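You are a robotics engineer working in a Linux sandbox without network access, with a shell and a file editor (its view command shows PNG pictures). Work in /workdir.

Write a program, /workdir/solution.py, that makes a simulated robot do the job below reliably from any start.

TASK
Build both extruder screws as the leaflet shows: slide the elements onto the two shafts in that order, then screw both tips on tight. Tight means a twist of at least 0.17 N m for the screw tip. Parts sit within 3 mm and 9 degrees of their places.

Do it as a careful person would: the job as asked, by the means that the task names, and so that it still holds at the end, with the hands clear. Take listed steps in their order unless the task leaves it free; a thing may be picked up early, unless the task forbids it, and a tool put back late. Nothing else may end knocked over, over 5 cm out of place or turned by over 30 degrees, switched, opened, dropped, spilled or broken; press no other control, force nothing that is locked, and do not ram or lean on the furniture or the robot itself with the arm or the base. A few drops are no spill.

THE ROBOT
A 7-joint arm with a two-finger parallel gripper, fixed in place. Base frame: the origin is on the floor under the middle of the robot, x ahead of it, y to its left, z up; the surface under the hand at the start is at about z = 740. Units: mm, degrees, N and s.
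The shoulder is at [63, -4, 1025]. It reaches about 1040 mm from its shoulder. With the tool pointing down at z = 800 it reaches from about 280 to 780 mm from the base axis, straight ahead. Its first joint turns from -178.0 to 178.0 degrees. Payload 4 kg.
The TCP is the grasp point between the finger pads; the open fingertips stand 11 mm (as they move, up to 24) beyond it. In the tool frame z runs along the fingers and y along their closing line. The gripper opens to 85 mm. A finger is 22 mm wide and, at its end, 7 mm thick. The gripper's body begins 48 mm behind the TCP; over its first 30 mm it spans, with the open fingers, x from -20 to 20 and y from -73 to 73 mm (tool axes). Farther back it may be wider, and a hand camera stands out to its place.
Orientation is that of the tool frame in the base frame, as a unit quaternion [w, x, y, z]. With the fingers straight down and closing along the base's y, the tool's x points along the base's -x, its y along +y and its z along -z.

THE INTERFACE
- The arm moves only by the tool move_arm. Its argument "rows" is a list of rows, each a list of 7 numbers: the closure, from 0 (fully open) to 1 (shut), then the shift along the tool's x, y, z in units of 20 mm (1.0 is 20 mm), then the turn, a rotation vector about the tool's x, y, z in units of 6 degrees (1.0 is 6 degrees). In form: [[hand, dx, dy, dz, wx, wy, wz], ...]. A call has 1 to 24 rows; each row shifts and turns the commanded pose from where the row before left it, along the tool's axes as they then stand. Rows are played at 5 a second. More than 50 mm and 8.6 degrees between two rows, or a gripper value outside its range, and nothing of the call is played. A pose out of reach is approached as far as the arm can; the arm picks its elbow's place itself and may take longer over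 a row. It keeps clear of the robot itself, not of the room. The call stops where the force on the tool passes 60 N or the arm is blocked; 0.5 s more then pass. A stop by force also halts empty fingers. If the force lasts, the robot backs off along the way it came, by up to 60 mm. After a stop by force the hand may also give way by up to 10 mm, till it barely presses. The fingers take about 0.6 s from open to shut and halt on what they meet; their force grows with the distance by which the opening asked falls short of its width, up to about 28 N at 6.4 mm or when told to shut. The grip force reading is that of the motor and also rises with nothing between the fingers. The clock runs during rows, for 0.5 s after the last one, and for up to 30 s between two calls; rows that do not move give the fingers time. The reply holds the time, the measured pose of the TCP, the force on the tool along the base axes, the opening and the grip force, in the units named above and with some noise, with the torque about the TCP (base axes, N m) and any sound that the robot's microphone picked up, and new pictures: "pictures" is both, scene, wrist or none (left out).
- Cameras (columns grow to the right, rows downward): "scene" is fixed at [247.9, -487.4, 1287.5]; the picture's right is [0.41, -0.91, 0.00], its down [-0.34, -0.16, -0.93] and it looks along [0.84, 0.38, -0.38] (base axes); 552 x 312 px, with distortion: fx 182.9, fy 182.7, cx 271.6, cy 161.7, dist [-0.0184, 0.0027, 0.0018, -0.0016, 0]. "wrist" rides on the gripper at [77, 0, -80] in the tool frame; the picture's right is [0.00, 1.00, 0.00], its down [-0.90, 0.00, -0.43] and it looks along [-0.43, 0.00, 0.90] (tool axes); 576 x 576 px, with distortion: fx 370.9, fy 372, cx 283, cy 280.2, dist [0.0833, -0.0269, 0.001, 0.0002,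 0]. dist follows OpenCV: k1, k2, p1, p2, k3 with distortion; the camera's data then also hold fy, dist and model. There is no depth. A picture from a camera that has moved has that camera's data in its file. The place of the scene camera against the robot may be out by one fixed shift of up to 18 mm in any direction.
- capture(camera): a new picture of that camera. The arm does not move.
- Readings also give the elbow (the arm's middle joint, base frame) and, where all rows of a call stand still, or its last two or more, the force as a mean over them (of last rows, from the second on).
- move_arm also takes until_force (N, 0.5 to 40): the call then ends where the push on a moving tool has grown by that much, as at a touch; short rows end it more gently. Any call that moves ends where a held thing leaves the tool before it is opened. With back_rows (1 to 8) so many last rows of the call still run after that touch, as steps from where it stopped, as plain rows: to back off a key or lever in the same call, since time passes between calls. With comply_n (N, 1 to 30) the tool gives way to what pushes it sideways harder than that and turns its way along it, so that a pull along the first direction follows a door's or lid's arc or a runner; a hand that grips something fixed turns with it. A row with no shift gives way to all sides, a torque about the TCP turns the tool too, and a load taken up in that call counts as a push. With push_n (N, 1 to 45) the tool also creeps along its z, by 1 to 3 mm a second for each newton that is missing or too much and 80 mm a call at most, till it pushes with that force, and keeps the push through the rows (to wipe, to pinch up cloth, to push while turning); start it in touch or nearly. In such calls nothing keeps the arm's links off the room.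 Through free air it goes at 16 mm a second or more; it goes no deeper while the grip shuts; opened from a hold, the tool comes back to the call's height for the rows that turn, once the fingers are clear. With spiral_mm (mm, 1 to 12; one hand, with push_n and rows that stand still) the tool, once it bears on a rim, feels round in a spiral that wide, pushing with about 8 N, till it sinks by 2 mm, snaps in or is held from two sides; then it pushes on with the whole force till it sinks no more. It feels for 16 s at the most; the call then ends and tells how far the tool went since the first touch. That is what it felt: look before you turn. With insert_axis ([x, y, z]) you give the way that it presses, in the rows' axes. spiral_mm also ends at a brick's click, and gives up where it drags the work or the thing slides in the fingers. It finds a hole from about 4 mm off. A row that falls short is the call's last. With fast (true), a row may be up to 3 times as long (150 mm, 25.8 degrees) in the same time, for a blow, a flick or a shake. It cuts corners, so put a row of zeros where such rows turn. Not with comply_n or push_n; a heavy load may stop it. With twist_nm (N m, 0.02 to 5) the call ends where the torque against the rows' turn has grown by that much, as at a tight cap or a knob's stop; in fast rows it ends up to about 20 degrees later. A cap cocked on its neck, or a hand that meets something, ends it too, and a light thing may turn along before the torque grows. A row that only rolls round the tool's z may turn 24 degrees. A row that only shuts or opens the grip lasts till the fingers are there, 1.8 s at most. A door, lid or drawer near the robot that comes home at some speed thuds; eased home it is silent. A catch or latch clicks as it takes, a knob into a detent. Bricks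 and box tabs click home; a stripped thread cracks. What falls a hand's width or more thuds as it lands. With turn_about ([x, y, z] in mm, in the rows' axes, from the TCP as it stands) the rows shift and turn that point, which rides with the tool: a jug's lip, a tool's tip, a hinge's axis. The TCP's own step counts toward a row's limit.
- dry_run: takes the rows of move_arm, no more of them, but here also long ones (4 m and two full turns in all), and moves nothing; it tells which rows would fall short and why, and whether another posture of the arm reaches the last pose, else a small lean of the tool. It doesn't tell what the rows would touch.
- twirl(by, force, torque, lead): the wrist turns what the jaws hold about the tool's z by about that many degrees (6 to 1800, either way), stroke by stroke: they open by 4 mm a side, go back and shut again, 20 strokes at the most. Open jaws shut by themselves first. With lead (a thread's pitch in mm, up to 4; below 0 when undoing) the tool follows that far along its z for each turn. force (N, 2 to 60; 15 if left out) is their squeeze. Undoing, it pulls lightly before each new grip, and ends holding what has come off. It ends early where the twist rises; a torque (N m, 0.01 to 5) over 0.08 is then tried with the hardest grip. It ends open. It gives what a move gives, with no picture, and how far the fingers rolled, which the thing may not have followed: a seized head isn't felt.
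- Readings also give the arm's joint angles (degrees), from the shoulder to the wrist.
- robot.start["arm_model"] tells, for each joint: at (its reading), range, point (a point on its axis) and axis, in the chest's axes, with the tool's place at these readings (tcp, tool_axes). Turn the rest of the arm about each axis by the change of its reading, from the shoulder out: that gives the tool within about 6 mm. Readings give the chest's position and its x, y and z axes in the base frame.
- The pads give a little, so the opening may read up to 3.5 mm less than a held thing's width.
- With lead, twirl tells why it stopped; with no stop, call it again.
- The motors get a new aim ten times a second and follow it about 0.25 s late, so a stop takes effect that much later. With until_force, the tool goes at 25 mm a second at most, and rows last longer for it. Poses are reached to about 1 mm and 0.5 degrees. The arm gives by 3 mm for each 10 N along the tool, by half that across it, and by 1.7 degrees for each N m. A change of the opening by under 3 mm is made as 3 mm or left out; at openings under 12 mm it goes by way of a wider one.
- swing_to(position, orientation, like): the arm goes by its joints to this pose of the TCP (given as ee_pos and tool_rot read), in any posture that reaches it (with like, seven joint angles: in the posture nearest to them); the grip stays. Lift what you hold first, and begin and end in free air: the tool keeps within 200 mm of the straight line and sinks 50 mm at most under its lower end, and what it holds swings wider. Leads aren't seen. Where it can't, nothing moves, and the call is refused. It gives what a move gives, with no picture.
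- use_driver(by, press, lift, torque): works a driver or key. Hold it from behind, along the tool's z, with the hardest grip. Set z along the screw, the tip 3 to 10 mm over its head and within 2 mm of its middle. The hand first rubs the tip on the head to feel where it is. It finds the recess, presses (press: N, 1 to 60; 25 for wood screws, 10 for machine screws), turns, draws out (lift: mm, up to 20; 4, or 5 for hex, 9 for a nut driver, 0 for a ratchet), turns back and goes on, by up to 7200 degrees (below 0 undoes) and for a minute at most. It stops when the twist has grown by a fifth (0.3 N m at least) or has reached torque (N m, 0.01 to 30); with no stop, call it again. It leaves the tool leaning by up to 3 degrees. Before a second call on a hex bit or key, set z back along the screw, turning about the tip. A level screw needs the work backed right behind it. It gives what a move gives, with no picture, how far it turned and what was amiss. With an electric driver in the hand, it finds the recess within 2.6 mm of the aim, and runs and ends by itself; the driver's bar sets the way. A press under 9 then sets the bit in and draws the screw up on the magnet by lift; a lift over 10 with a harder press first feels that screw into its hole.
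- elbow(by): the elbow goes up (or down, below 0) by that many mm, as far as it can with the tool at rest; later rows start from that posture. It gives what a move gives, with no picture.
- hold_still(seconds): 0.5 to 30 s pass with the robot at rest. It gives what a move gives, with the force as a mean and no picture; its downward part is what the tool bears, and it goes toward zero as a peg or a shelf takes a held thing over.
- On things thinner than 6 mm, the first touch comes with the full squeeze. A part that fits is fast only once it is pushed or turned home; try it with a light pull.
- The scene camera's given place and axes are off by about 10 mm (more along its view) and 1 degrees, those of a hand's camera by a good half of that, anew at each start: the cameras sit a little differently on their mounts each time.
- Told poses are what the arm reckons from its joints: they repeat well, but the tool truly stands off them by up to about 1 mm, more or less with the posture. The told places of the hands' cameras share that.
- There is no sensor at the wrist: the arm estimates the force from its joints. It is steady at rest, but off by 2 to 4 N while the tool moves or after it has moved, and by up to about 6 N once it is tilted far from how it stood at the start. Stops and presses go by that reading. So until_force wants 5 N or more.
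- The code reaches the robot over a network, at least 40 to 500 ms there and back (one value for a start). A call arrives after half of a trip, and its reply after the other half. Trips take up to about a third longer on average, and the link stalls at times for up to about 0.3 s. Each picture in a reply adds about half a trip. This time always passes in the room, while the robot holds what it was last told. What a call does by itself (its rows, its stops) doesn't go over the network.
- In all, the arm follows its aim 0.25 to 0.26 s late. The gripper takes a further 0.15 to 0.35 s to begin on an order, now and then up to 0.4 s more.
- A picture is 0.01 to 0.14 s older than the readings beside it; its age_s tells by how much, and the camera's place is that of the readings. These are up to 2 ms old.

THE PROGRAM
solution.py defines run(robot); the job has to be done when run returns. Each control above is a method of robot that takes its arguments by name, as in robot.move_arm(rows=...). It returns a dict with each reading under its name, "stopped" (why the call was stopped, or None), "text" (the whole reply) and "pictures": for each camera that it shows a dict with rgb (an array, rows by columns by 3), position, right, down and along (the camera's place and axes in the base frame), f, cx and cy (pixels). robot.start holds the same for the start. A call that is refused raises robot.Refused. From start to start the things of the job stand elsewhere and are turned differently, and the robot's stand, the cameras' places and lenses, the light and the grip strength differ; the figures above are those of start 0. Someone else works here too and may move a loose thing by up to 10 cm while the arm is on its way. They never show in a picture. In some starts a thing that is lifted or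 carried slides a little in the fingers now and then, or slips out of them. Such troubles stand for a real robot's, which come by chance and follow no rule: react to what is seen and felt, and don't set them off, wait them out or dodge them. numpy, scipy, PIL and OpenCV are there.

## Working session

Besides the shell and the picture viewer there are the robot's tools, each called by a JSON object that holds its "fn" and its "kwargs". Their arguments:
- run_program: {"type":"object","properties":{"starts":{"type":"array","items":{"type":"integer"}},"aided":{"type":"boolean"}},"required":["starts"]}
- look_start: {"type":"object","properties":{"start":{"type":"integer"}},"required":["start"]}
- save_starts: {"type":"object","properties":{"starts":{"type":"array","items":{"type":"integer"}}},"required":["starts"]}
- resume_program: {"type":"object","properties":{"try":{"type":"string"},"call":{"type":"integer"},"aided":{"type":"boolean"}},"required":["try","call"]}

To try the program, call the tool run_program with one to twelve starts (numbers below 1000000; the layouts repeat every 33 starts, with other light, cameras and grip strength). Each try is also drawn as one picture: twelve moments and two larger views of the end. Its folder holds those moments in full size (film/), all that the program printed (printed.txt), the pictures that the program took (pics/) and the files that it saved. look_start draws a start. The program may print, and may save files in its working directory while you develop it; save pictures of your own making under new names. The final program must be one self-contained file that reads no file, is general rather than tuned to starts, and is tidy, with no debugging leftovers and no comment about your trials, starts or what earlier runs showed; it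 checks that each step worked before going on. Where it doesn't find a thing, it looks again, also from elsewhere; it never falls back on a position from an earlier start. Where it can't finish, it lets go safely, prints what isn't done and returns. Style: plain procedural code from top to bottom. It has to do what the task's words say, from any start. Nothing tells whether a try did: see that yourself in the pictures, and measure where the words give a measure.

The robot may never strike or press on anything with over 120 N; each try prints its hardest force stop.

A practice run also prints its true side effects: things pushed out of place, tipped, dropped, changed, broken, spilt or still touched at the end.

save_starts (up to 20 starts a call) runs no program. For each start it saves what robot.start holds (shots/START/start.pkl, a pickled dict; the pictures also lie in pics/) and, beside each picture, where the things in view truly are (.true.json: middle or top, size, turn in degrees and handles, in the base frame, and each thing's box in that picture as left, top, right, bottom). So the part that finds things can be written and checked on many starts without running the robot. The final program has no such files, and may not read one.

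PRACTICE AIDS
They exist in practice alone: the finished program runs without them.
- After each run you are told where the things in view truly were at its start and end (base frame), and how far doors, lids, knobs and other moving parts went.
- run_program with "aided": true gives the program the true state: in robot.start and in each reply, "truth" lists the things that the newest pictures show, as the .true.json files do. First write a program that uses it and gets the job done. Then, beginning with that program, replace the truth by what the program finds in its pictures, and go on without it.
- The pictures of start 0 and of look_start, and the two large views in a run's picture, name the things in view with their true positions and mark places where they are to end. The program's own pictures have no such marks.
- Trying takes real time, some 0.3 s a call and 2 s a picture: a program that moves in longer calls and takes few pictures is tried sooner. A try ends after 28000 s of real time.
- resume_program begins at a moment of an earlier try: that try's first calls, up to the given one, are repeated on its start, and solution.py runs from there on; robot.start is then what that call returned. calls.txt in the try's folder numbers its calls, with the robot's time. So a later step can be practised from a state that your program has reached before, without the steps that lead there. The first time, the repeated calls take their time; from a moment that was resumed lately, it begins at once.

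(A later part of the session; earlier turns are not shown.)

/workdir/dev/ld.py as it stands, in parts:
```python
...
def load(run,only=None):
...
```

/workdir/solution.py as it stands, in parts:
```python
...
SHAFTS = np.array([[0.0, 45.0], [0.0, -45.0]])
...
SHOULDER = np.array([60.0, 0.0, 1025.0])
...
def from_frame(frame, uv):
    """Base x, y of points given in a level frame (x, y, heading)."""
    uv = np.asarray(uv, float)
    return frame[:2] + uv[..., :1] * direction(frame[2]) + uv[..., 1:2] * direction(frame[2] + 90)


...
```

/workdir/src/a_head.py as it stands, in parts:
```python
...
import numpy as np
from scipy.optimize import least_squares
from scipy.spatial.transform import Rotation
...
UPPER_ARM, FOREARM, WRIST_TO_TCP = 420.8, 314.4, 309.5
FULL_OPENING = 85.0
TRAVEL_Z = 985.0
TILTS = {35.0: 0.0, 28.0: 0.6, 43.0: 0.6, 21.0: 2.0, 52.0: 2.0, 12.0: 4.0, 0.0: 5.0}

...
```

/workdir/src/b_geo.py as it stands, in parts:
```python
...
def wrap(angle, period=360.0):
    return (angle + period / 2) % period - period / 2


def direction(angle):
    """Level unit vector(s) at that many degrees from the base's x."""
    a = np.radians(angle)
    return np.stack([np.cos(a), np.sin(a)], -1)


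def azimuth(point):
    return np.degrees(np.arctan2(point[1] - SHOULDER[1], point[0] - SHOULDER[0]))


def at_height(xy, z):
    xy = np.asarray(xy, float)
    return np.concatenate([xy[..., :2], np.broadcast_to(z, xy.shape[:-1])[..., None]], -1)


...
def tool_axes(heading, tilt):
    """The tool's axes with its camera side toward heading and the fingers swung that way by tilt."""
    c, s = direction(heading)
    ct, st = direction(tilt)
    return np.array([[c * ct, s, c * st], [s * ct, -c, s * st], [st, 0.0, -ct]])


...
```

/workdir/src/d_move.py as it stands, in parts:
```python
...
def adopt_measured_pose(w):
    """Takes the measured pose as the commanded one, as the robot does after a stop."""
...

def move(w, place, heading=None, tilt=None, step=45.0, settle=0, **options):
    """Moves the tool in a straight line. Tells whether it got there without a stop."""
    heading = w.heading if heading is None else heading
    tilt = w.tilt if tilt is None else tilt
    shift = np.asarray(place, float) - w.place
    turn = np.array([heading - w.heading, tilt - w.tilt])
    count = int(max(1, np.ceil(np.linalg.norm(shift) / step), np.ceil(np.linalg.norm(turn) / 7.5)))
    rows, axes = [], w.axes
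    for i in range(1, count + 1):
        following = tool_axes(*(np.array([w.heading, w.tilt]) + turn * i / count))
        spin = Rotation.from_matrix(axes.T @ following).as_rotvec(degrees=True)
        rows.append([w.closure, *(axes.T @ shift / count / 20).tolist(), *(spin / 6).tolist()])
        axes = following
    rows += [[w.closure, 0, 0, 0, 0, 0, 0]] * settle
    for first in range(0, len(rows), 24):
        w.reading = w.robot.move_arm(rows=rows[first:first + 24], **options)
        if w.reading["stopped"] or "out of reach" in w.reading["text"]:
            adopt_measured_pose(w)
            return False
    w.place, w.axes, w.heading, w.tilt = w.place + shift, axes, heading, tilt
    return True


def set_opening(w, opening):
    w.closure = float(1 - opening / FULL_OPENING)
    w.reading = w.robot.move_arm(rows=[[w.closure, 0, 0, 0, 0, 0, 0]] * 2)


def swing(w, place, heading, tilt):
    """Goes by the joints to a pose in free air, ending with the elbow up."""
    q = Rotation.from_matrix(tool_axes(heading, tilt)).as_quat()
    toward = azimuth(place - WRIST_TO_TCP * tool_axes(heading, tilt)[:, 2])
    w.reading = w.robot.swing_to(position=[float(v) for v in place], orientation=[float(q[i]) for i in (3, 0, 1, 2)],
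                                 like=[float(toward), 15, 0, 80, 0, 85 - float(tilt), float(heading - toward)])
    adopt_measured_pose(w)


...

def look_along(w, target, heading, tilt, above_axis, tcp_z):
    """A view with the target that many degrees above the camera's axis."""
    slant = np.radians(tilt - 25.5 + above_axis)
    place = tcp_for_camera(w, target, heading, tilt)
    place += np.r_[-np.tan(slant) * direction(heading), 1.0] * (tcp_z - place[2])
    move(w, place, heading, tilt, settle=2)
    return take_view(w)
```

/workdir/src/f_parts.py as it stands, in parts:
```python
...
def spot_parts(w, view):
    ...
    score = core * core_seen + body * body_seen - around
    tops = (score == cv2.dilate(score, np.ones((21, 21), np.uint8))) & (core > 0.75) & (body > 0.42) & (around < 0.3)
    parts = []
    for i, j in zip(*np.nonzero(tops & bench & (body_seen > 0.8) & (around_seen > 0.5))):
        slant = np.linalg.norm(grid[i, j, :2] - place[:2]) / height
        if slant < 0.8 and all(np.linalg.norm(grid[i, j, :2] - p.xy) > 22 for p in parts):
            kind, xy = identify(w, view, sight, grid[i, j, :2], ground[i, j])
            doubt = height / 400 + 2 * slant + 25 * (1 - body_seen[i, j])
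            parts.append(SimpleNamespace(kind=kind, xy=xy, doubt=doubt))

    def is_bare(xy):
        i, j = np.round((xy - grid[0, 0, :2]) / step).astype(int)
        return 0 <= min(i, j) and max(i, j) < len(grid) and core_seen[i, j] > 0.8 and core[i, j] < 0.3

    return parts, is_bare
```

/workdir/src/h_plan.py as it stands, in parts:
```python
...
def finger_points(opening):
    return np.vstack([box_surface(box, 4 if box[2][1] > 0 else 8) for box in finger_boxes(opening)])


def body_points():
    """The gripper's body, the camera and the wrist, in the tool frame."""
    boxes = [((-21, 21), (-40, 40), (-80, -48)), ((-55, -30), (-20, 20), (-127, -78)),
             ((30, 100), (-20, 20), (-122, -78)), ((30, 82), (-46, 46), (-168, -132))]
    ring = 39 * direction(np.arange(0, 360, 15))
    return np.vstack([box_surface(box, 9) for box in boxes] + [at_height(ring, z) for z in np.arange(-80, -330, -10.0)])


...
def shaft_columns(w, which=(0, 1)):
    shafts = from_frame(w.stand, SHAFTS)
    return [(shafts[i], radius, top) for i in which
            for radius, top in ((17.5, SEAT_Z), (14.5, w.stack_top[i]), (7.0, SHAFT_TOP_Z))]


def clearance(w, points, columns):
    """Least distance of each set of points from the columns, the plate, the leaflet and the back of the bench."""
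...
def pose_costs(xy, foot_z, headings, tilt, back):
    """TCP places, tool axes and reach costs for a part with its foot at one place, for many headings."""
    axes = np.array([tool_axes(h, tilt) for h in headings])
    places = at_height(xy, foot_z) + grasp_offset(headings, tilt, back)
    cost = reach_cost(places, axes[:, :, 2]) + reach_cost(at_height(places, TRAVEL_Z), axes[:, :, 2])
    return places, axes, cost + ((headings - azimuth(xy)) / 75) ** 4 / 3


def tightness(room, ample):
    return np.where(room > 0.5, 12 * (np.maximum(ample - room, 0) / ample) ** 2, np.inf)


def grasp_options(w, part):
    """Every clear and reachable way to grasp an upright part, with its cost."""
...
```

```bash
cd /workdir; cat dev/t9.py; cat dev/t13.py; cat dev/t7.py; cat dev/lib1.py | head -120; ls runs/017_start4 runs/017_start4/pics | head -40; cat runs/017_start4/trace.txt | cut -c1-220 | head -30
```

```text
from ld import *
import time
D=pickle.load(open('dev/sv.pkl','rb'))
FP=[];FN=[];WK=[];E=[];N=0
for run,mount,stand,T in D:
    V=load(run); w=SimpleNamespace(mount=mount,stand=stand,stack_top=[776,776],leaflet=None)
    t0=time.time(); w.leaflet=find_leaflet(w,V); t1=time.time()
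    tr=[t for v in V for t in v.truth or [] if t['name']=='leaflet']
    print(run,'leaflet',np.round(into_frame(stand,w.leaflet)),round(w.leaflet[2]-stand[2]),[(np.round(into_frame(w.leaflet,t['centre'])),t['yaw']+90-round(stand[2]),t['size']) for t in tr[:1]],round(t1-t0,1),end=' ')
    hits=np.zeros(16,int)
    for v in V:
        P,bare=spot_parts(w,v); m=bench_sight(w,v)
        crop=lambda xy:bgr(sample(v.rgb*(.6+.4*m[...,None]),project(v,mount,level_grid(xy,753,45,1))))
        for p in P:
            d=[np.linalg.norm(p.xy-t[1]) for t in T]; k=int(np.argmin(d))
            if d[k]>5: FP.append(crop(p.xy))
            else:
                hits[k]+=1; E.append((d[k],p.doubt))
                if T[k][0]!=p.kind: WK.append(crop(p.xy)); print('[%s as %s]'%(T[k][0],p.kind),end='')
        cp=camera_pose(v,mount)[0]
        for k,xy,yaw in T:
            if bare(xy): print('BARE',k,end=' ')
            if sample(m,project(v,mount,level_grid(xy,753,12,2))).min()>.5 and np.linalg.norm(xy-cp[:2])<.7*(cp[2]-753):
                N+=1
                if not any(np.linalg.norm(p.xy-xy)<15 for p in P): FN.append(crop(xy))
    print('minhits',np.sort(hits)[:3],round((time.time()-t1)/len(V),2))
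E=np.array(E); print(N,len(FP),len(FN),len(WK))
for lo,hi in((0,1.5),(1.5,2),(2,2.7),(2.7,4),(4,20)):
    e=E[(E[:,1]>lo)&(E[:,1]<=hi),0]; print(lo,hi,len(e),np.round(np.percentile(e,[50,90,100]),1))
Z=[np.full((91,91,3),(0,0,255),np.uint8)]
mont(FP[:40]+Z+FN[:50]+Z+WK[:30],'v.png',16,1)
from ld import *
import time
D=pickle.load(open('dev/sv.pkl','rb')); R=[]; ims=[]; rng=np.random.default_rng(0); t0=time.time()
for run,mount,stand,T in D[:6]:
    w=SimpleNamespace(mount=mount,stand=stand,stack_top=[776,776],leaflet=None)
    for v in load(run):
        cp=camera_pose(v,mount)[0]; m=bench_sight(w,v)
        for k,xy,yaw in T:
            z=740+HEIGHT[k]; sl=np.linalg.norm(xy-cp[:2])/(cp[2]-z)
            if k!='tip' and sl<.8 and sample(m,project(v,mount,level_grid(xy,z,10,3))).min()>.5:
                c,a,s=fit_bore(w,v,xy+rng.normal(0,3,2),z,10)
                R.append((ORDER.index(k),sl,np.linalg.norm(c-xy),wrap(a-yaw,60),s))
R=np.array(R); print((time.time()-t0)/len(R))
for k in (0,1,2,4):
  for lo,hi in((0,.35),(.35,.8)):
    r=R[(R[:,0]==k)&(R[:,1]>lo)&(R[:,1]<hi)]; bad=r[:,2]>3.5
    print(ORDER[k],hi,len(r),'bad',bad.sum(),'pos',np.round(np.percentile(r[~bad,2],[50,90]),1),'yaw',np.round(np.percentile(abs(r[~bad,3]),[50,90,100]),1),'score',np.round(np.percentile(r[~bad,4],[0,10,50]),2),np.round(np.sort(r[bad,4])[-5:],2))
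L=pickle.load(open('runs/006_start2/log.pkl','rb')); w=SimpleNamespace(mount=D[1][1])
for i in (0,1,2,3,7,8,9,10,14,15,16,17,21,22,23,24):
    v=make_view(L[i][2],L[i][1]); t=min(L[i][3],key=lambda t:np.linalg.norm(np.array(t['centre'])-v.tcp))
    c,a,s=fit_bore(w,v,np.array(t['centre'][:2]),t['foot_top_z'][1],6); print(i,t['name'],np.round(c-t['centre'][:2],1),round(wrap(a-t['yaw'],60),1),round(s,2))
from ld import *
ims=[]
for run in sorted(glob.glob('runs/01[67]_*')):
    V=load(run)
    w=SimpleNamespace(mount=np.zeros(6)); w.stand,wh=spot_plate(w,V[0]); s0=w.stand
    n=[fit_stand(w,V[:1],12),fit_stand(w,V,12),fit_stand(w,V,4),fit_stand(w,V,3)]
    px=find_fingertips(w,V,5); v=V[-1]
    C=fingertip_corners(v)
    r=least_squares(lambda x:(project(v,w.mount,v.tcp+(C+np.c_[[0,0],x.reshape(2,2)])@v.tool.T)-px).ravel(),np.zeros(4)).x
    print(run,wh,np.round(s0-w.stand),n,np.round(w.stand,1),np.round(w.mount,2),round(w.rise,1),'finger dy,dz',np.round(r,2))
    sh=np.percentile([x.rgb for x in V],60,axis=0)
    for p in px:
        a=cv2.getRectSubPix(sh.astype(np.float32),(61,61),tuple(map(float,p))); a=cv2.resize(bgr(a),None,fx=3,fy=3); cv2.circle(a,(91,91),1,(0,0,255),-1); ims.append(a)
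mont(ims,'v.png',8,1)
import numpy as np, cv2, pickle
from scipy.spatial.transform import Rotation as Ro
def Rz(d): return Ro.from_euler('z',d,degrees=True).as_matrix()
def Ry(d): return Ro.from_euler('y',d,degrees=True).as_matrix()
def RT(h,t=0): return Rz(h)@np.diag([1.,-1,-1])@Ry(t)
def pose(r):
    q=r['tool_rot']
    return np.array(r['ee_pos'],float),Ro.from_quat([q[1],q[2],q[3],q[0]]).as_matrix()
class S: pass
def ht(r):
    p,R=pose(r)
    h=np.degrees(np.arctan2(R[0,1],-R[1,1]))
    ref=r['joint angles'][6]+np.degrees(np.arctan2(p[1],p[0]-60))
    h+=360*np.round((ref-h)/360)
    return h,np.degrees(np.arctan2(R[2,0],-R[2,2]))
def init(robot):
    S.robot=robot; S.r=robot.start; S.hand=0.; S.log=[]; sync()
def show(tag=''):
    r=S.r
    ex=[l for l in r['text'].split('\n') if l.split(':')[0] not in ('time','ee_pos','tool_rot','ft_force','ft_torque','width','gripper_force','joint angles','elbow','chest position','chest axes',"joints allow a turn about the tool's z of")]
    print(tag,'t',r['time'],r['ee_pos'],np.round(ht(r),1),'F',r['ft_force'],'T',r['ft_torque'],'w',r['width'],r['gripper_force'],np.round(r['joint angles']).astype(int),r['stopped'],ex)
def mv(rows,tag='mv',**kw):
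    S.r=S.robot.move_arm(rows=rows,**kw); show(tag); return S.r
def go(p,h=None,t=None,hand=None,step=45,ang=8,still=0,**kw):
    p0,h0,t0=S.cmd; R0=RT(h0,t0); p=np.array(p,float)
    if h is None:h=h0
    if t is None:t=t0
    if hand is not None:S.hand=hand
    n=int(max(1,np.ceil(np.linalg.norm(p-p0)/step),np.ceil(np.hypot(h-h0,t-t0)/ang)))
    rows=[];Rc=S.Rc
    for i in range(1,n+1):
        Rn=RT(h0+(h-h0)*i/n,t0+(t-t0)*i/n)
        rows.append([float(S.hand),*map(float,Rc.T@(p-p0)/n/20),*map(float,Ro.from_matrix(Rc.T@Rn).as_rotvec(degrees=True)/6)])
        Rc=Rn
    rows+=[[float(S.hand),0,0,0,0,0,0]]*still
    S.cmd=(p,h,t);S.Rc=Rc
    for i in range(0,len(rows),24):
        S.r=S.robot.move_arm(rows=rows[i:i+24],**kw)
        if S.r['stopped'] or 'out of reach' in S.r['text']: sync(); break
    show('go %s %.1f %.1f err %s->'%(np.round(p,1),h,t,np.round(S.r['ee_pos']-p,1)))
    return S.r
def sync():
    S.cmd=(pose(S.r)[0],*ht(S.r)); S.Rc=pose(S.r)[1]
def grip(c,n=1):
    S.hand=c; return mv([[c,0,0,0,0,0,0]]*n,'grip')
def snap(tag=''):
    r=S.robot.capture(camera='wrist')
    S.log.append((tag,{k:v for k,v in S.r.items() if k not in('pictures',)},r['pictures']['wrist'],r.get('truth')))
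    return r
def view(target,h,t,dist,up=10,tag=''):
    R=RT(h,t); a=np.radians(-25.5+up)
    go(np.array(target)-R@(np.array([77,0,-80])+dist*np.array([np.sin(a),0,np.cos(a)])),h,t,still=3); return snap(tag)
def save(name='log.pkl'):
    pickle.dump(S.log,open(name,'wb'))
runs/017_start4:
calls.txt
film
film.png
log.pkl
pics
printed.txt
solution.py
trace.txt

runs/017_start4/pics:
000_scene.json
000_scene.png
000_wrist.json
000_wrist.png
004_wrist.json
004_wrist.png
006_wrist.json
006_wrist.png
009_wrist.json
009_wrist.png
011_wrist.json
011_wrist.png
014_wrist.json
014_wrist.png
016_wrist.json
016_wrist.png
019_wrist.json
019_wrist.png
021_wrist.json
021_wrist.png
024_wrist.json
024_wrist.png
026_wrist.json
026_wrist.png
029_wrist.json
029_wrist.png
031_wrist.json
031_wrist.png
1 swing_to t8.5 [514.4, 131.7, 1068.2] F[-1.5, 0.8, -0.3] T[-0.14, -0.14, -0.17] w85.1 g0.1 j[15, 16, -2, 85, 1, 70, 0]   
2 move_arm t10.0 [514.4, 131.7, 1068.3] F[-1.6, 0.5, -0.3] T[-0.05, -0.15, -0.18] w85.1 g0.0 j[14, 16, -2, 85, 0, 70, -1]   
3 VIEW 0 ['look_from_above', 'run', '<module>']
4 move_arm t12.4 [431.4, 146.1, 1074.6] F[-0.3, -0.6, -0.1] T[0.29, -0.16, -0.01] w85.1 g0.1 j[17, 10, -5, 91, 1, 76, -1]   
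5 VIEW 1 ['look_from_above', 'run', '<module>']
6 move_arm t15.5 [415.5, 372.0, 1068.7] F[-0.6, 0.5, -1.0] T[0.02, -0.07, 0.01] w85.1 g0.0 j[36, 22, -16, 76, 7, 73, -5]   
7 VIEW 2 ['look_from_above', 'run', '<module>']
8 move_arm t18.3 [566.8, 315.6, 1052.7] F[-0.9, 0.9, -0.1] T[-0.15, -0.07, -0.07] w85.1 g0.1 j[25, 20, -10, 90, 6, 40, -5]   
9 VIEW 3 ['look_from_above', 'run', '<module>']
10 move_arm t21.2 [618.4, 130.8, 1060.5] F[0.3, -0.2, -0.1] T[0.1, 0.07, 0.02] w85.1 g0.1 j[10, 23, -4, 77, 2, 61, -1]   
11 VIEW 4 ['look_from_above', 'run', '<module>']
12 move_arm t24.2 [624.1, -87.6, 1060.2] F[0.6, -0.2, -0.5] T[0.19, 0.0, -0.03] w85.1 g0.1 j[-6, 24, 4, 76, -2, 63, 2]   
13 VIEW 5 ['look_from_above', 'run', '<module>']
14 move_arm t27.1 [443.2, -99.1, 1077.5] F[0.3, 0.0, 0.3] T[0.34, -0.16, -0.14] w85.1 g0.1 j[-10, 10, 6, 89, -2, 79, 2]   
15 VIEW 6 ['look_from_above', 'run', '<module>']
16 move_arm t31.1 [583.8, 244.9, 975.2] F[-0.3, -0.9, -0.8] T[0.2, -0.08, -0.02] w85.1 g0.0 j[52, 52, 43, 52, -8, 90, -101]   
17 VIEW 7 ['look_along', 'run', '<module>']
18 move_arm t34.5 [583.2, 170.0, 976.0] F[0.4, -0.2, -0.5] T[0.13, 0.01, 0.01] w85.1 g0.0 j[31, 37, 25, 70, -15, 76, -47]   
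19 VIEW 8 ['look_along', 'run', '<module>']
20 move_arm t37.6 [654.2, 156.6, 976.1] F[-0.6, -0.6, -0.3] T[0.19, -0.2, -0.08] w85.1 g0.1 j[25, 38, 18, 67, -10, 66, -9]   
21 VIEW 9 ['look_along', 'run', '<module>']
22 move_arm t40.8 [582.3, 143.4, 975.9] F[-1.2, -0.3, -1.1] T[0.29, -0.17, -0.16] w85.1 g0.0 j[19, 35, 7, 71, -4, 74, 28]   
23 VIEW 10 ['look_along', 'run', '<module>']
24 move_arm t44.1 [582.3, 68.5, 975.8] F[-1.5, 0.8, 0.0] T[0.11, -0.21, -0.21] w85.1 g0.1 j[-15, 32, -13, 83, -21, 64, 93]   
25 VIEW 11 ['look_along', 'run', '<module>']
26 move_arm t47.5 [582.3, 68.3, 975.9] F[-1.2, 1.2, 0.0] T[0.06, -0.18, -0.22] w0.0 g30.7 j[-15, 32, -13, 83, -21, 64, 93]   
[4, 33, 34, 34] [ 5.9179e+02  1.5142e+02 -1.0000e-02] [  1.71   5.5  -12.78  -0.43   0.23  -0.27] -0.3
```

```bash
cd /workdir; python3 - <<'E'
import json
j=json.load(open('shots/2/pics/000_wrist.true.json')) if False else None
import glob
print(glob.glob('shots/2/*'),glob.glob('shots/2/pics/*'))
f=[x for x in glob.glob('shots/2/pics/*') if 'true' in x and 'wrist' in x][0]
j=json.load(open(f))
print(json.dumps(j)[:2500])
E
```

```text
['shots/2/start.pkl', 'shots/2/pics'] ['shots/2/pics/000_wrist.true.json', 'shots/2/pics/000_scene.png', 'shots/2/pics/000_wrist.json', 'shots/2/pics/000_scene.json', 'shots/2/pics/000_scene.true.json', 'shots/2/pics/000_wrist.png']
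{"time_s": 0.0, "things": [{"name": "conveying element", "centre": [552.0, 171.0, 753.0], "size": [29.0, 29.0, 26.0], "yaw": 109.0, "tilt": 0, "foot_top_z": [740.0, 766.0], "box": [486, 268, 521, 294]}, {"name": "kneading block", "centre": [544.0, 78.0, 750.0], "size": [29.0, 29.0, 20.0], "yaw": 169.0, "tilt": 0, "foot_top_z": [740.0, 760.0], "box": [419, 263, 446, 288]}, {"name": "reverse element", "centre": [743.0, 81.0, 747.0], "size": [29.0, 29.0, 14.0], "yaw": 58.0, "tilt": 0, "foot_top_z": [740.0, 754.0], "box": [405, 380, 418, 399]}, {"name": "conveying element", "centre": [474.0, 303.0, 753.0], "size": [29.0, 29.0, 26.0], "yaw": -167.0, "tilt": 0, "foot_top_z": [740.0, 766.0]}, {"name": "mixing element", "centre": [401.0, -13.0, 748.0], "size": [29.0, 29.0, 16.0], "yaw": 118.0, "tilt": 0, "foot_top_z": [740.0, 756.0], "box": [359, 151, 388, 180]}, {"name": "kneading block", "centre": [671.0, 252.0, 750.0], "size": [29.0, 29.0, 20.0], "yaw": -114.0, "tilt": 0, "foot_top_z": [740.0, 760.0], "box": [524, 344, 551, 367]}, {"name": "conveying element", "centre": [732.0, -150.0, 753.0], "size": [29.0, 29.0, 26.0], "yaw": 159.0, "tilt": 0, "foot_top_z": [740.0, 766.0], "box": [254, 374, 274, 401]}, {"name": "conveying element", "centre": [670.0, -198.0, 753.0], "size": [29.0, 29.0, 26.0], "yaw": -25.0, "tilt": 0, "foot_top_z": [740.0, 766.0], "box": [220, 340, 242, 368]}, {"name": "kneading block", "centre": [603.0, -474.0, 750.0], "size": [29.0, 29.0, 20.0], "yaw": -58.0, "tilt": 0, "foot_top_z": [740.0, 760.0], "box": [10, 304, 42, 327]}, {"name": "reverse element", "centre": [700.0, -25.0, 747.0], "size": [29.0, 29.0, 14.0], "yaw": -125.0, "tilt": 0, "foot_top_z": [740.0, 754.0], "box": [335, 357, 356, 377]}, {"name": "conveying element", "centre": [483.0, -310.0, 753.0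], "size": [29.0, 29.0, 26.0], "yaw": 102.0, "tilt": 0, "foot_top_z": [740.0, 766.0], "box": [116, 220, 148, 246]}, {"name": "mixing element", "centre": [516.0, -180.0, 748.0], "size": [29.0, 29.0, 16.0], "yaw": 10.0, "tilt": 0, "foot_top_z": [740.0, 756.0], "box": [226, 244, 250, 269]}, {"name": "kneading block", "centre": [588.0, -362.0, 750.0], "size": [29.0, 29.0, 20.0], "yaw": -151.0, "tilt": 0, "foot_top_z": [740.0, 760.0], "box": [96, 292, 121, 318]}, {"name": "conveying element", "centre": [664.0, -274.0, 753.0], "size": [29.0, 29.0, 26.0], "yaw": 62.0, "tilt": 0, "foot_top_z": [740.0, 766.0], "box": [167, 340, 191, 364]}, {"name": "screw tip", "centre": [660.0, 151.0, 754.0], "s
```

```bash
cd /workdir; ls runs/006_start2/pics | head -80 | tr '\n' ' '; python3 - <<'E'
import pickle
L=pickle.load(open('/workdir/runs/006_start2/log.pkl','rb'))
for i,l in enumerate(L): print(i,l[0],l[1]['ee_pos'],l[1]['width'])
E
```

```text
000_scene.json 000_scene.png 000_wrist.json 000_wrist.png 008_wrist.json 008_wrist.png 010_wrist.json 010_wrist.png 013_wrist.json 013_wrist.png 016_wrist.json 016_wrist.png 024_wrist.json 024_wrist.png 026_wrist.json 026_wrist.png 028_wrist.json 028_wrist.png 035_wrist.json 035_wrist.png 037_wrist.json 037_wrist.png 040_wrist.json 040_wrist.png 043_wrist.json 043_wrist.png 057_wrist.json 057_wrist.png 059_wrist.json 059_wrist.png 062_wrist.json 062_wrist.png 068_wrist.json 068_wrist.png 070_wrist.json 070_wrist.png 073_wrist.json 073_wrist.png 076_wrist.json 076_wrist.png 087_wrist.json 087_wrist.png 090_wrist.json 090_wrist.png 092_wrist.json 092_wrist.png 098_wrist.json 098_wrist.png 101_wrist.json 101_wrist.png 103_wrist.json 103_wrist.png 107_wrist.json 107_wrist.png 114_wrist.json 114_wrist.png 116_wrist.json 116_wrist.png 118_wrist.json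 118_wrist.png 120_wrist.json 120_wrist.png 0 open [481.9, -309.9, 765.9] 51.2
1 held [482.0, -310.0, 766.1] 29.1
2 lifted [484.1, -311.4, 1000.5] 29.1
3 above [591.8, -96.2, 966.3] 29.1
4 down [590.2, -94.8, 916.6] 29.1
5 let go [590.1, -94.9, 916.4] 47.3
6 after [596.5, -97.8, 998.9] 47.3
7 open [545.2, 168.6, 767.5] 51.2
8 held [545.4, 168.7, 768.0] 29.1
9 lifted [545.1, 168.0, 1000.2] 29.1
10 above [584.0, -5.4, 968.8] 29.1
11 down [589.7, -3.3, 874.7] 28.8
12 let go [589.1, -4.0, 875.2] 47.3
13 after [584.4, -5.4, 1000.5] 47.3
14 open [580.9, -361.5, 768.8] 51.2
15 held [580.9, -361.5, 768.7] 29.1
16 lifted [581.8, -362.2, 999.8] 29.1
17 above [585.0, -95.3, 967.6] 29.1
18 down [590.6, -93.9, 896.3] 28.3
19 let go [590.6, -93.9, 896.5] 47.3
20 after [583.7, -96.0, 1002.3] 47.3
21 open [516.5, -180.1, 766.9] 51.2
22 held [516.5, -180.2, 766.0] 29.1
23 lifted [514.6, -180.5, 1000.5] 29.1
24 above [590.5, -5.4, 967.1] 29.1
25 down [591.2, -5.5, 916.7] 29.1
26 let go [591.2, -5.5, 916.6] 47.3
27 after [591.0, -6.1, 1000.7] 47.3
28  [590.3, 6.6, 1000.3] 47.3
```

View /workdir/runs/017_start4/pics/004_wrist.png

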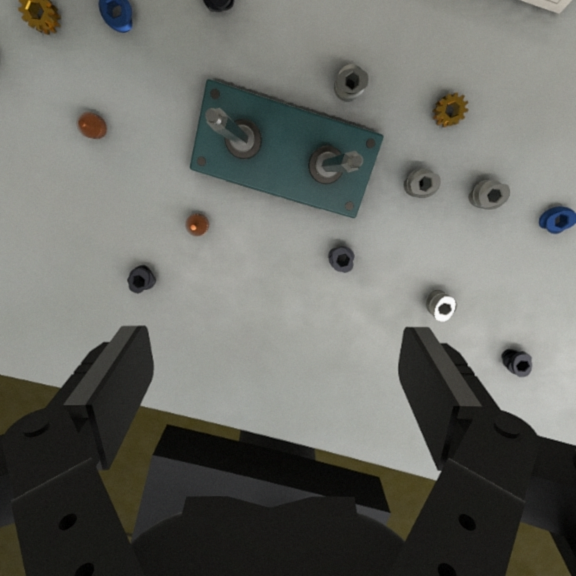

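```bash
cd /workdir; cat dev/mont.py; cd runs/006_start2/pics; python3 /workdir/dev/mont.py /workdir/v.png 4 0.62 008_wrist.png 010_wrist.png 016_wrist.png 024_wrist.png 035_wrist.png 040_wrist.png 043_wrist.png 057_wrist.png 068_wrist.png 073_wrist.png 076_wrist.png 087_wrist.png 098_wrist.png 103_wrist.png 107_wrist.png 114_wrist.png
```

```text
import sys,cv2,numpy as np
def mont(files,out,cols=3,scale=1,crop=None,rot=False):
    L=[]
    for f in files:
        a=cv2.imread(f) if isinstance(f,str) else f
        if crop: a=a[crop[1]:crop[3],crop[0]:crop[2]]
        if rot: a=a[::-1,::-1]
        a=cv2.resize(a,None,fx=scale,fy=scale,interpolation=cv2.INTER_CUBIC if scale>1 else cv2.INTER_AREA)
        if isinstance(f,str): cv2.putText(a,f.split('/')[-1][:-4],(3,14),0,0.5,(0,255,255),1)
        L.append(a)
    while len(L)%cols: L.append(np.zeros_like(L[0]))
    cv2.imwrite(out,np.vstack([np.hstack(L[i:i+cols]) for i in range(0,len(L),cols)]))
if __name__=='__main__':
    mont(sys.argv[4:],sys.argv[1],int(sys.argv[2]),float(sys.argv[3]))
```

View /workdir/v.png

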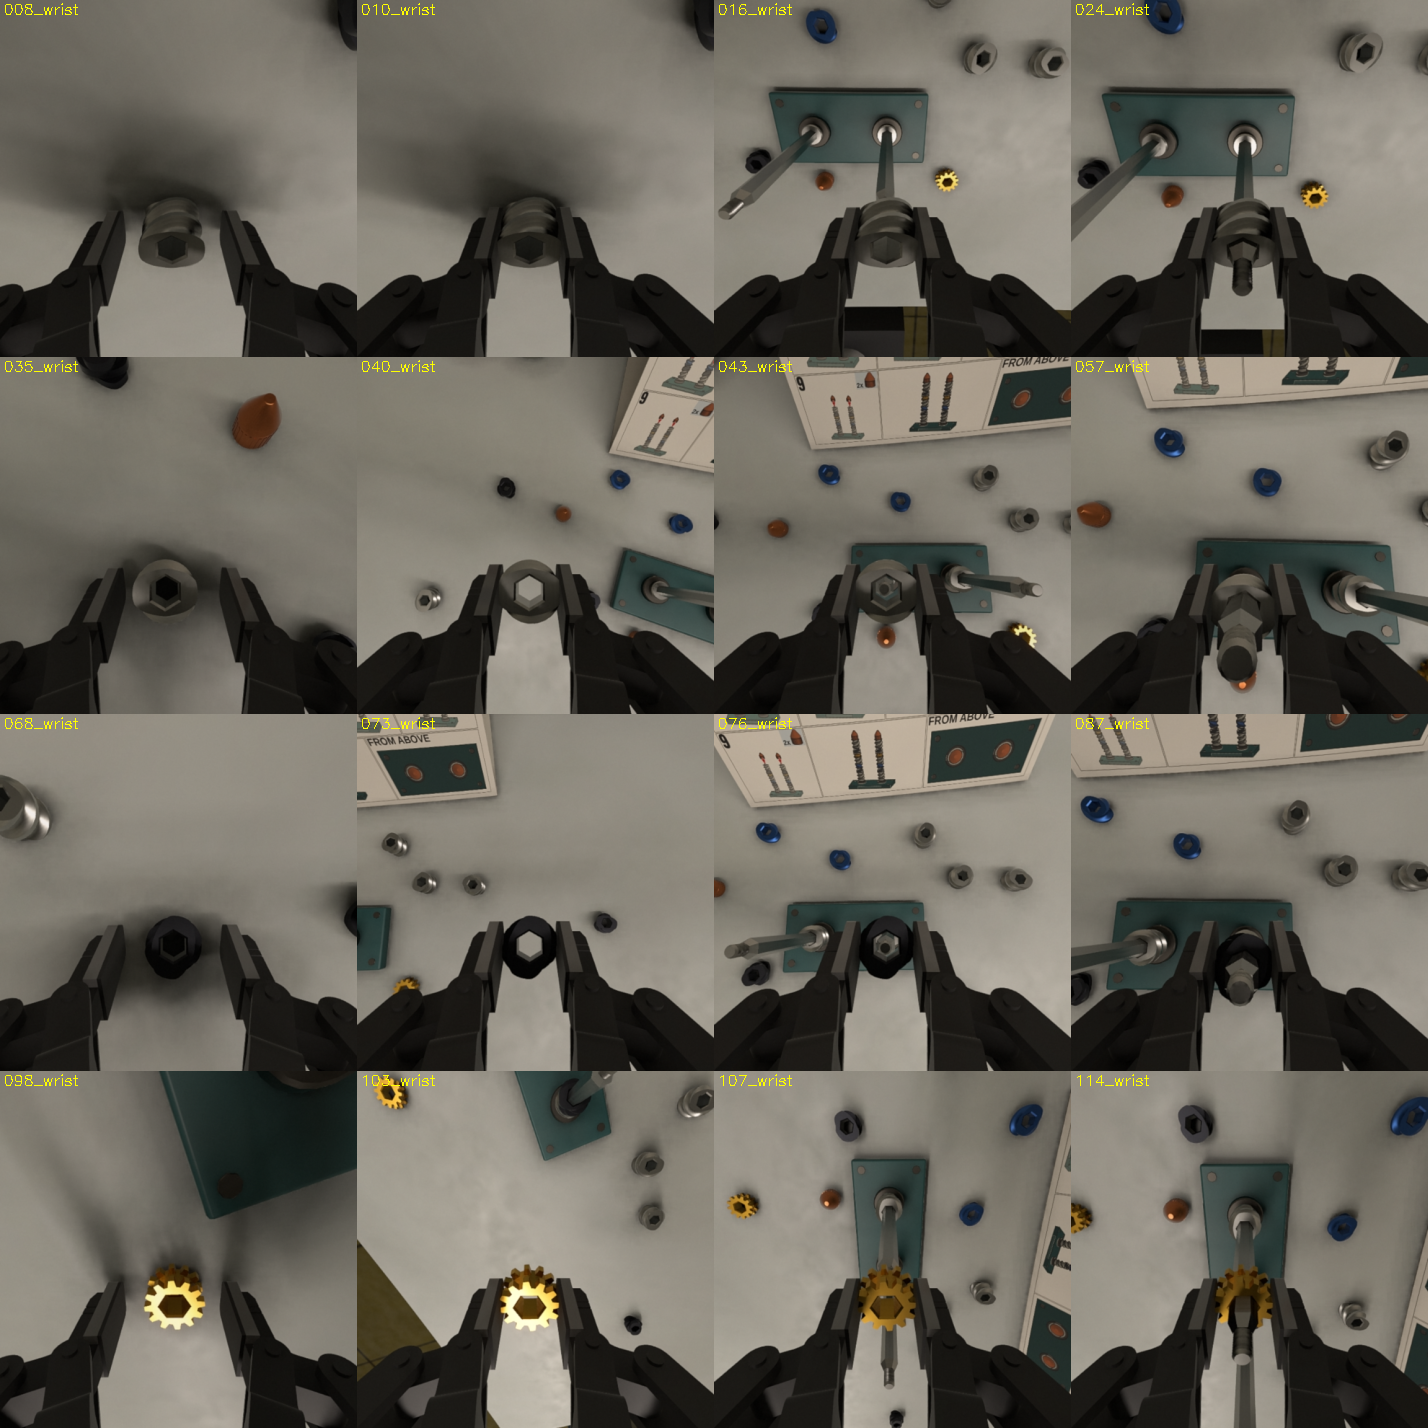

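```bash
cd /workdir; cat dev/t11.py; python3 - <<'E'
import sys; sys.path.insert(0,'dev')
from ld import *
S=pickle.load(open('dev/stands.pkl','rb')); print(type(S))
for k in (S if isinstance(S,dict) else range(len(S))):
    s=np.array(S[k],float)
    r=np.linalg.norm(from_frame(s,SHAFTS)-SHOULDER[:2],axis=1)
    print(k,np.round(s),np.round(r),np.round(np.hypot(r.max(),992+309.5-1025)),end=' | ')
E
grep -h -o "joints allow.*" runs/007_start2/*.txt | head -3; sed -n 1,60p runs/013_start2/solution.py | tail -5; tail -50 runs/013_start2/solution.py
```

```text
from ld import *
import time
KIND={'conveying element':'conveying','kneading block':'kneading','reverse element':'reverse','mixing element':'mixing','screw tip':'tip'}
ST=pickle.load(open('dev/stands.pkl','rb')); ST[23]=np.array([452.,-382,-45])
R=[]
for s in range(33):
    T={}
    for t in [t for c in('scene','wrist') for t in json.load(open(f'shots/{s}/pics/000_{c}.true.json'))['things']]:
        if t['name'] in KIND: T[tuple(t['centre'][:2])]=SimpleNamespace(kind=KIND[t['name']],xy=np.array(t['centre'][:2]))
    w=SimpleNamespace(stand=ST[s],parts=list(T.values()),stack_top=[776,776]); 
    umax=max([into_frame(w.stand,p.xy)[0] for p in w.parts if abs(into_frame(w.stand,p.xy)[1])<200])
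    w.leaflet=np.array([*from_frame(w.stand,[max(200,umax+45),-20]),w.stand[2]])
    for p in w.parts:
        uv=into_frame(w.stand,p.xy)
        if min(np.hypot(uv[0],abs(uv[1])-45),999)>150 and uv[0]<130 and 350<np.linalg.norm(p.xy-[60,0])<700: continue
        z={'conveying':776,'kneading':802,'reverse':822,'mixing':862,'tip':924}[p.kind]; w.stack_top=[z,z]
        t0=time.time(); O=grasp_options(w,p); dt=time.time()-t0
        b=min(O,key=lambda o:o.cost) if O else SimpleNamespace(cost=99,heading=0,tilt=0,room=0,back=0)
        R.append((b.cost,s,p.kind,np.round(uv),round(np.linalg.norm(p.xy-[60,0])),round(b.heading-azimuth(p.xy)),b.tilt,b.back,round(b.room,1),len(O)))
R.sort(key=lambda r:-r[0]); print(len(R),dt)
for r in R[:32]: print(round(r[0],1),*r[1:])
<class 'dict'>
0 [590.   0.   0.] [532. 532.] 599.0 | 1 [640.   0.   0.] [582. 582.] 644.0 | 2 [590. -50.   0.] [530. 538.] 605.0 | 3 [590.  50.   0.] [538. 530.] 605.0 | 4 [590. 150.   0.] [565. 540.] 629.0 | 5 [590. 150.   0.] [565. 540.] 629.0 | 6 [640. -50.   0.] [580. 588.] 650.0 | 7 [640. -50.   0.] [580. 588.] 650.0 | 8 [590.   0.   0.] [532. 532.] 599.0 | 9 [640. -50.   0.] [580. 588.] 650.0 | 10 [540. 100.   0.] [501. 483.] 573.0 | 11 [590.   0.   0.] [532. 532.] 599.0 | 12 [540.   0.   0.] [482. 482.] 556.0 | 13 [640.  50.   0.] [588. 580.] 650.0 | 14 [640.   0.   0.] [582. 582.] 644.0 | 15 [690.   0.   0.] [632. 632.] 689.0 | 16 [640.   0.   0.] [582. 582.] 644.0 | 17 [540.  50.   0.] [489. 480.] 562.0 | 18 [640. -50.   0.] [580. 588.] 650.0 | 19 [540.   0.   0.] [482. 482.] 556.0 | 20 [540.   0.   0.] [482. 482.] 556.0 | 21 [590. 250.   0.] [607. 568.] 667.0 | 22 [640.  50.   0.] [588. 580.] 650.0 | 23 [ 448. -387.  -45.] [550. 550.] 616.0 | 24 [540.   0.   0.] [482. 482.] 556.0 | 25 [590.   0.   0.]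 [532. 532.] 599.0 | 26 [540.   0.   0.] [482. 482.] 556.0 | 27 [540. -50.   0.] [480. 489.] 562.0 | 28 [640. -50.   0.] [580. 588.] 650.0 | 29 [640. -50.   0.] [580. 588.] 650.0 | 30 [590.  50.   0.] [538. 530.] 605.0 | 31 [590.  50.   0.] [538. 530.] 605.0 | 32 [640.  50.   0.] [588. 580.] 650.0 |     for t in S.r.get('truth',[]):
        if np.hypot(t['centre'][0]-S.r['ee_pos'][0],t['centre'][1]-S.r['ee_pos'][1])<40: return t['yaw']
_show=show
def show(tag=''): pass
def run(robot):
    rows+=[[float(S.hand),0,0,0,0,0,0]]*still
    S.cmd=(p,h,t);S.Rc=Rc
    for i in range(0,len(rows),24):
        S.r=S.robot.move_arm(rows=rows[i:i+24],**kw)
        if S.r['stopped'] or 'out of reach' in S.r['text']: sync(); break
    show('go %s %.1f %.1f err %s->'%(np.round(p,1),h,t,np.round(S.r['ee_pos']-p,1)))
    return S.r
def sync():
    S.cmd=(pose(S.r)[0],*ht(S.r)); S.Rc=pose(S.r)[1]
def grip(c,n=1):
    S.hand=c; return mv([[c,0,0,0,0,0,0]]*n,'grip')
def snap(tag=''):
    r=S.robot.capture(camera='wrist')
    S.log.append((tag,{k:v for k,v in S.r.items() if k not in('pictures',)},r['pictures']['wrist'],r.get('truth')))
    return r
def view(target,h,t,dist,up=10,tag=''):
    R=RT(h,t); a=np.radians(-25.5+up)
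    go(np.array(target)-R@(np.array([77,0,-80])+dist*np.array([np.sin(a),0,np.cos(a)])),h,t,still=3); return snap(tag)
def save(name='log.pkl'):
    pickle.dump(S.log,open(name,'wb'))
def yaw():
    for t in S.r.get('truth',[]):
        if np.hypot(t['centre'][0]-S.r['ee_pos'][0],t['centre'][1]-S.r['ee_pos'][1])<40: return t['yaw']
_show=show
def show(tag=''): pass
def run(robot):
    init(robot); S.hand=.55
    snap()
    p=np.array([590.,-5,949.5])
    def trial(name,dz=0,ang=8,ox=0,oy=0,span=96,c=1,**kw):
        S.hand=.5
        def at(h): return p+RT(h)@np.array([ox,oy,0])+[0,0,dz]
        go(p+[0,0,dz],span/2,0,still=2); grip(c,2)
        if ox or oy: go(at(span/2),step=2)
        n=int(np.ceil(abs(span)/ang))
        rows=[]
        for i in range(n):
            h0=span/2-span*i/n;h1=span/2-span*(i+1)/n
            rows.append([c,*map(float,RT(h0).T@(at(h1)-at(h0))/20),0,0,span/n/6])
        mv(rows,**kw); S.cmd=(at(-span/2),-span/2,0); S.Rc=RT(-span/2)
        if S.r['stopped']: sync()
        _show(name); print('   yaw',yaw())
        go(p+[0,0,dz],step=2)
        grip(.5)
    trial('undo',span=-70)
    for w in (22.5,22,21,20,19,18,17,16,0):
        trial('w%s'%w,c=1-w/85)
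    trial('oy12',oy=12)
    trial('oy18',oy=18)
    trial('oy24',oy=24)
```

```bash
cd /workdir; python3 - <<'E'
import re
p='src/a_head.py'; s=open(p).read()
s=s.replace('''TRAVEL_Z = 985.0
TILTS = {35.0: 0.0, 28.0: 0.6, 43.0: 0.6, 21.0: 2.0, 52.0: 2.0, 12.0: 4.0, 0.0: 5.0}''','''TRAVEL_Z = 992.0
TILTS = {35.0: 0.0, 28.0: 0.6, 43.0: 0.6, 21.0: 2.0, 52.0: 2.0, 12.0: 2.0, 0.0: 0.0, -10.0: 2.0, -20.0: 2.0}
DETOUR, IMPOSSIBLE = 14.0, 100.0''')
open(p,'w').write(s)
p='src/d_move.py'; s=open(p).read()
a=s.index('def move('); b=s.index('def set_opening')
s=s[:a]+'''def follow(w, poses, step, settle, **options):
    """Leads the tool along close-set poses (x, y, z, heading, tilt). Tells whether it got through without a stop."""
    change = np.diff(poses, axis=0)
    effort = np.maximum(np.linalg.norm(change[:, :3], axis=1) / step, np.linalg.norm(change[:, 3:], axis=1) / 7.5)
    effort = np.r_[0, np.cumsum(effort + 1e-9)]
    rows, place, axes = [], w.place, w.axes
    for mark in np.linspace(0, effort[-1], int(np.ceil(effort[-1])) + 1)[1:]:
        pose = np.array([np.interp(mark, effort, column) for column in poses.T])
        spin = Rotation.from_matrix(axes.T @ tool_axes(*pose[3:])).as_rotvec(degrees=True)
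        rows.append([w.closure, *(axes.T @ (pose[:3] - place) / 20).tolist(), *(spin / 6).tolist()])
        place, axes = pose[:3], tool_axes(*pose[3:])
    rows += [[w.closure, 0, 0, 0, 0, 0, 0]] * settle
    for first in range(0, len(rows), 24):
        w.reading = w.robot.move_arm(rows=rows[first:first + 24], **options)
        if w.reading["stopped"] or "out of reach" in w.reading["text"]:
            adopt_measured_pose(w)
            return False
    w.place, w.axes, (w.heading, w.tilt) = place, axes, poses[-1, 3:]
    return True


def move(w, place, heading=None, tilt=None, step=45.0, settle=0, **options):
    """Moves the tool in a straight line."""
    goal = [*place, w.heading if heading is None else heading, w.tilt if tilt is None else tilt]
    return follow(w, np.array([[*w.place, w.heading, w.tilt], goal]), step, settle, **options)


def rise(w):
    if w.place[2] < TRAVEL_Z - 3:
        move(w, at_height(w.place, TRAVEL_Z))


def travel(w, place, heading, tilt):
    """Goes round the robot, above everything on the bench, with the wrist neither too near nor too far."""
    rise(w)
    if abs(w.reading["joint angles"][2]) > 35:
        w.reading = w.robot.elbow(by=300)
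    ends = [[np.linalg.norm(p[:2] - SHOULDER[:2]), azimuth(p), p[2], h, t]
            for p, h, t in ((w.place, w.heading, w.tilt), (place, heading, tilt))]
    out, around, z, headings, tilts = np.linspace(*ends, 60).T
    along, aside = WRIST_TO_TCP * np.sin(np.radians(tilts)) * direction(headings - around).T
    wrist = np.hypot(out - along, aside)
    wrist = np.clip(wrist, min(330, wrist[0], wrist[-1]), max(650, wrist[0], wrist[-1]))
    xy = SHOULDER[:2] + direction(around) * (along + np.sqrt(np.maximum(wrist ** 2 - aside ** 2, 0)))[:, None]
    return follow(w, np.column_stack([xy, z, headings, tilts]), 45.0, 2) or move(w, place, heading, tilt, settle=2)


'''+s[b:]
s=s.replace('''        swing(w, place, heading, tilt)
    move(w, place, heading, tilt, settle=2)''','''        swing(w, place, heading, tilt)
    travel(w, place, heading, tilt)''')
s=s.replace('''def look_along(w, target, heading, tilt, above_axis, tcp_z):''','''def look_along(w, target, heading, tilt, above_axis):''')
s=s.replace('''(tcp_z - place[2])
    move(w, place, heading, tilt, settle=2)''','''(TRAVEL_Z - place[2])
    travel(w, place, heading, tilt)''')
open(p,'w').write(s)
E
cat >> src/h_plan.py <<'E'
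def threading_table(w, shaft, tilt):
    """For each heading: the cost of lowering an element along a shaft, and how low its foot can be taken."""
    xy, seat = from_frame(w.stand, SHAFTS[shaft]), w.stack_top[shaft]
    headings = azimuth(xy) + np.arange(-120.0, 121.0, 5.0)
    columns = shaft_columns(w, [1 - shaft]) + shaft_columns(w, [shaft])[2:]
    hand = np.vstack([finger_points(42.0)[::3], body_points()])
    depths, costs = np.unique(np.maximum(seat, [822.0, 836.0, 850.0, 862.0, 878.0, 898.0])), []
    for depth in depths:
        places, axes, cost = pose_costs(xy, depth, headings, tilt, 2.0)
        room = clearance(w, places[:, None] + hand @ axes.transpose(0, 2, 1), columns)
        costs.append(maximum_filter1d(np.minimum(cost + tightness(room - 3, 8), IMPOSSIBLE), 3) + (depth - depths[0]) / 8)
    return SimpleNamespace(headings=headings, costs=np.min(costs, axis=0), depths=depths[np.argmin(costs, axis=0)])


def threading_plan(w, table, kind, turn):
    """Cost, heading and lowest foot height for an element whose lobes are turned that far from the hand's heading."""
    period = 60 if kind == "mixing" else 180
    headings = w.stand[2] + 90 - wrap(turn, period) + period * np.arange(-6, 7)
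    costs = np.interp(headings, table.headings, table.costs, left=IMPOSSIBLE, right=IMPOSSIBLE)
    heading = headings[np.argmin(costs)]
    return costs.min(), heading, table.depths[np.argmin(np.abs(table.headings - heading))]


def choose_grasp(w, part, tables):
    """The best grasp. It is marked direct if the part can go from it to the shaft without being set down."""
    options = grasp_options(w, part)
    for option in options:
        if part.kind == "tip":
            onward = IMPOSSIBLE if option.tilt else 0.0
        elif option.tilt not in tables:
            onward = IMPOSSIBLE
        elif part.yaw is None:
            onward = tables[option.tilt].costs.min()
        else:
            onward = threading_plan(w, tables[option.tilt], part.kind, part.yaw - option.heading)[0]
        option.direct = onward < DETOUR
        option.cost += min(onward, DETOUR)
    return min(options, key=lambda option: option.cost, default=None)


E
sed -i 's/^from scipy.optimize import least_squares/from scipy.ndimage import maximum_filter1d\nfrom scipy.optimize import least_squares/' src/a_head.py
sed -i 's/parts.append(SimpleNamespace(kind=kind, xy=xy, doubt=doubt))/parts.append(SimpleNamespace(kind=kind, xy=xy, doubt=doubt, yaw=None))/' src/f_parts.py
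cat > dev/t14.py <<'E'
from ld import *
import time
for stand,sh in (([540,0,0.],0),([690,0,0.],1),([590,250,0.],0)):
  for seat in (776,862):
    w=SimpleNamespace(stand=np.array(stand),stack_top=[seat,seat]); w.leaflet=np.array([*from_frame(w.stand,[190,0]),0])
    print(stand,sh,seat)
    for t in (21,28,35,43,52):
        t0=time.time(); T=threading_table(w,sh,t)
        print(t,' '.join('%2d/%2d'%(min(c,99),d-800) for c,d in zip(T.costs[::3],T.depths[::3])),round(time.time()-t0,2))
E
python3 dev/t14.py
```

```text
[540, 0, 0.0] 0 776
21  8/62  8/62  7/62  7/62  6/62  6/62  6/62  6/62  6/62  6/62  7/78  6/62  6/62  7/62  7/62  8/62  8/62 0.11
28  7/62  6/62  5/62  5/62  5/62  5/62  5/62  6/62  6/62  6/62  7/78  5/62  7/78  7/78  7/78  8/78  7/62 0.11
35  2/22  1/22  0/22  0/22  0/22  0/22  2/22  3/22  3/22  4/22 10/98  7/78  7/78  9/98 10/98 11/98  9/78 0.12
43  2/22  1/22  0/22  0/22  0/22  1/22  3/22  8/50 10/62  9/50 11/98  9/98  9/98  9/98 10/98 11/98 11/98 0.11
52 99/22  1/22  0/22  0/22  0/22  2/22  9/50 99/22 99/22 99/22 15/98 11/98 11/98 15/98 16/98 12/98 99/22 0.11
[540, 0, 0.0] 0 862
21  3/62  3/62  2/62  2/62  1/62  1/62  1/62  1/62  1/62  1/62  2/78  1/62  1/62  2/62  2/62  3/62  3/62 0.06
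28  2/62  1/62  0/62  0/62  0/62  0/62  0/62  1/62  1/62  1/62  2/78  0/62  2/78  2/78  2/78  3/78  2/62 0.06
35  2/62  1/62  0/62  0/62  0/62  0/62  1/62  2/62  2/62  3/62  5/98  2/78  2/78  4/98  5/98  6/98  4/78 0.06
43  2/62  1/62  0/62  0/62  0/62  0/62  2/62  5/62  5/62  5/62  6/98  4/98  4/98  4/98  5/98  6/98  6/98 0.06
52 99/62  1/62  0/62  0/62  0/62  1/62  5/62 99/62 99/62 99/62 10/98  6/98  6/98 10/98 11/98  7/98 99/62 0.06
[690, 0, 0.0] 1 776
21 99/22 11/62  8/62  7/62  6/62  6/62  6/62  6/62  6/62  6/62  6/62  6/62  6/62  7/62  8/62 11/62 99/22 0.11
28 99/22 99/22  8/78  7/78  7/78  5/62  8/78  5/62  5/62  5/62  5/62  5/62  5/62  5/62  6/62 99/22 99/22 0.11
35 99/22 99/22 11/98  9/98  7/78  7/78  9/98  1/22  1/22  1/22  0/22  0/22  0/22  0/22  2/22 99/22 99/22 0.12
43 99/22 99/22 12/98  9/98  9/98  9/98 10/98  2/22  3/22  2/22  1/22  0/22  0/22  0/22  2/22 99/22 99/22 0.12
52 99/22 99/22 99/22 15/98 11/98 14/98 15/98  5/22  6/22  5/22  4/22  1/22  0/22  0/22 99/22 99/22 99/22 0.11
[690, 0, 0.0] 1 862
21 99/62  6/62  3/62  2/62  1/62  1/62  1/62  1/62  1/62  1/62  1/62  1/62  1/62  2/62  3/62  6/62 99/62 0.06
28 99/62 99/62  3/78  2/78  2/78  0/62  3/78  0/62  0/62  0/62  0/62  0/62  0/62  0/62  1/62 99/62 99/62 0.06
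35 99/62 99/62  6/98  4/98  2/78  2/78  4/98  1/62  0/62  0/62  0/62  0/62  0/62  0/62  2/62 99/62 99/62 0.06
43 99/62 99/62  7/98  4/98  4/98  4/98  5/98  2/62  2/62  2/62  1/62  0/62  0/62  0/62  2/62 99/62 99/62 0.06
52 99/62 99/62 99/62 10/98  6/98  9/98 10/98  5/62  5/62  5/62  3/62  1/62  0/62  0/62 99/62 99/62 99/62 0.06
[590, 250, 0.0] 0 776
21 10/62  9/62  7/62  7/62  6/62  6/62  6/62  6/62  7/78  6/62  6/62  6/62  6/62  7/62  7/62  9/62 10/62 0.11
28 99/22  8/62  5/62  5/62  5/62  5/62  5/62  5/62  7/78  7/78  5/62  7/78  7/78  7/78  5/62  9/62 99/22 0.12
35 99/22 99/22  0/22  0/22  0/22  0/22  0/22  1/22  9/98  9/98  7/78  9/98  9/98  9/98  7/78 99/22 99/22 0.12
43 99/22 99/22  0/22  0/22  0/22  0/22  1/22  3/22 11/98 11/98 10/98  9/98  9/98  9/98 10/98 99/22 99/22 0.11
52 99/22 99/22  1/22  0/22  0/22  1/22  4/22  6/22 15/98 18/98 13/98 13/98 16/98 14/98 11/98 99/22 99/22 0.11
[590, 250, 0.0] 0 862
21  5/62  4/62  2/62  2/62  1/62  1/62  1/62  1/62  2/78  1/62  1/62  1/62  1/62  2/62  2/62  4/62  5/62 0.06
28 99/62  3/62  0/62  0/62  0/62  0/62  0/62  0/62  2/78  2/78  0/62  2/78  2/78  2/78  0/62  4/62 99/62 0.06
35 99/62 99/62  0/62  0/62  0/62  0/62  0/62  0/62  4/98  4/98  2/78  4/98  4/98  4/98  2/78 99/62 99/62 0.06
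43 99/62 99/62  0/62  0/62  0/62  0/62  1/62  2/62  6/98  6/98  5/98  4/98  4/98  4/98  5/98 99/62 99/62 0.06
52 99/62 99/62  1/62  0/62  0/62  1/62  4/62  5/62 10/98 13/98  8/98  8/98 11/98  9/98  6/98 99/62 99/62 0.06
```

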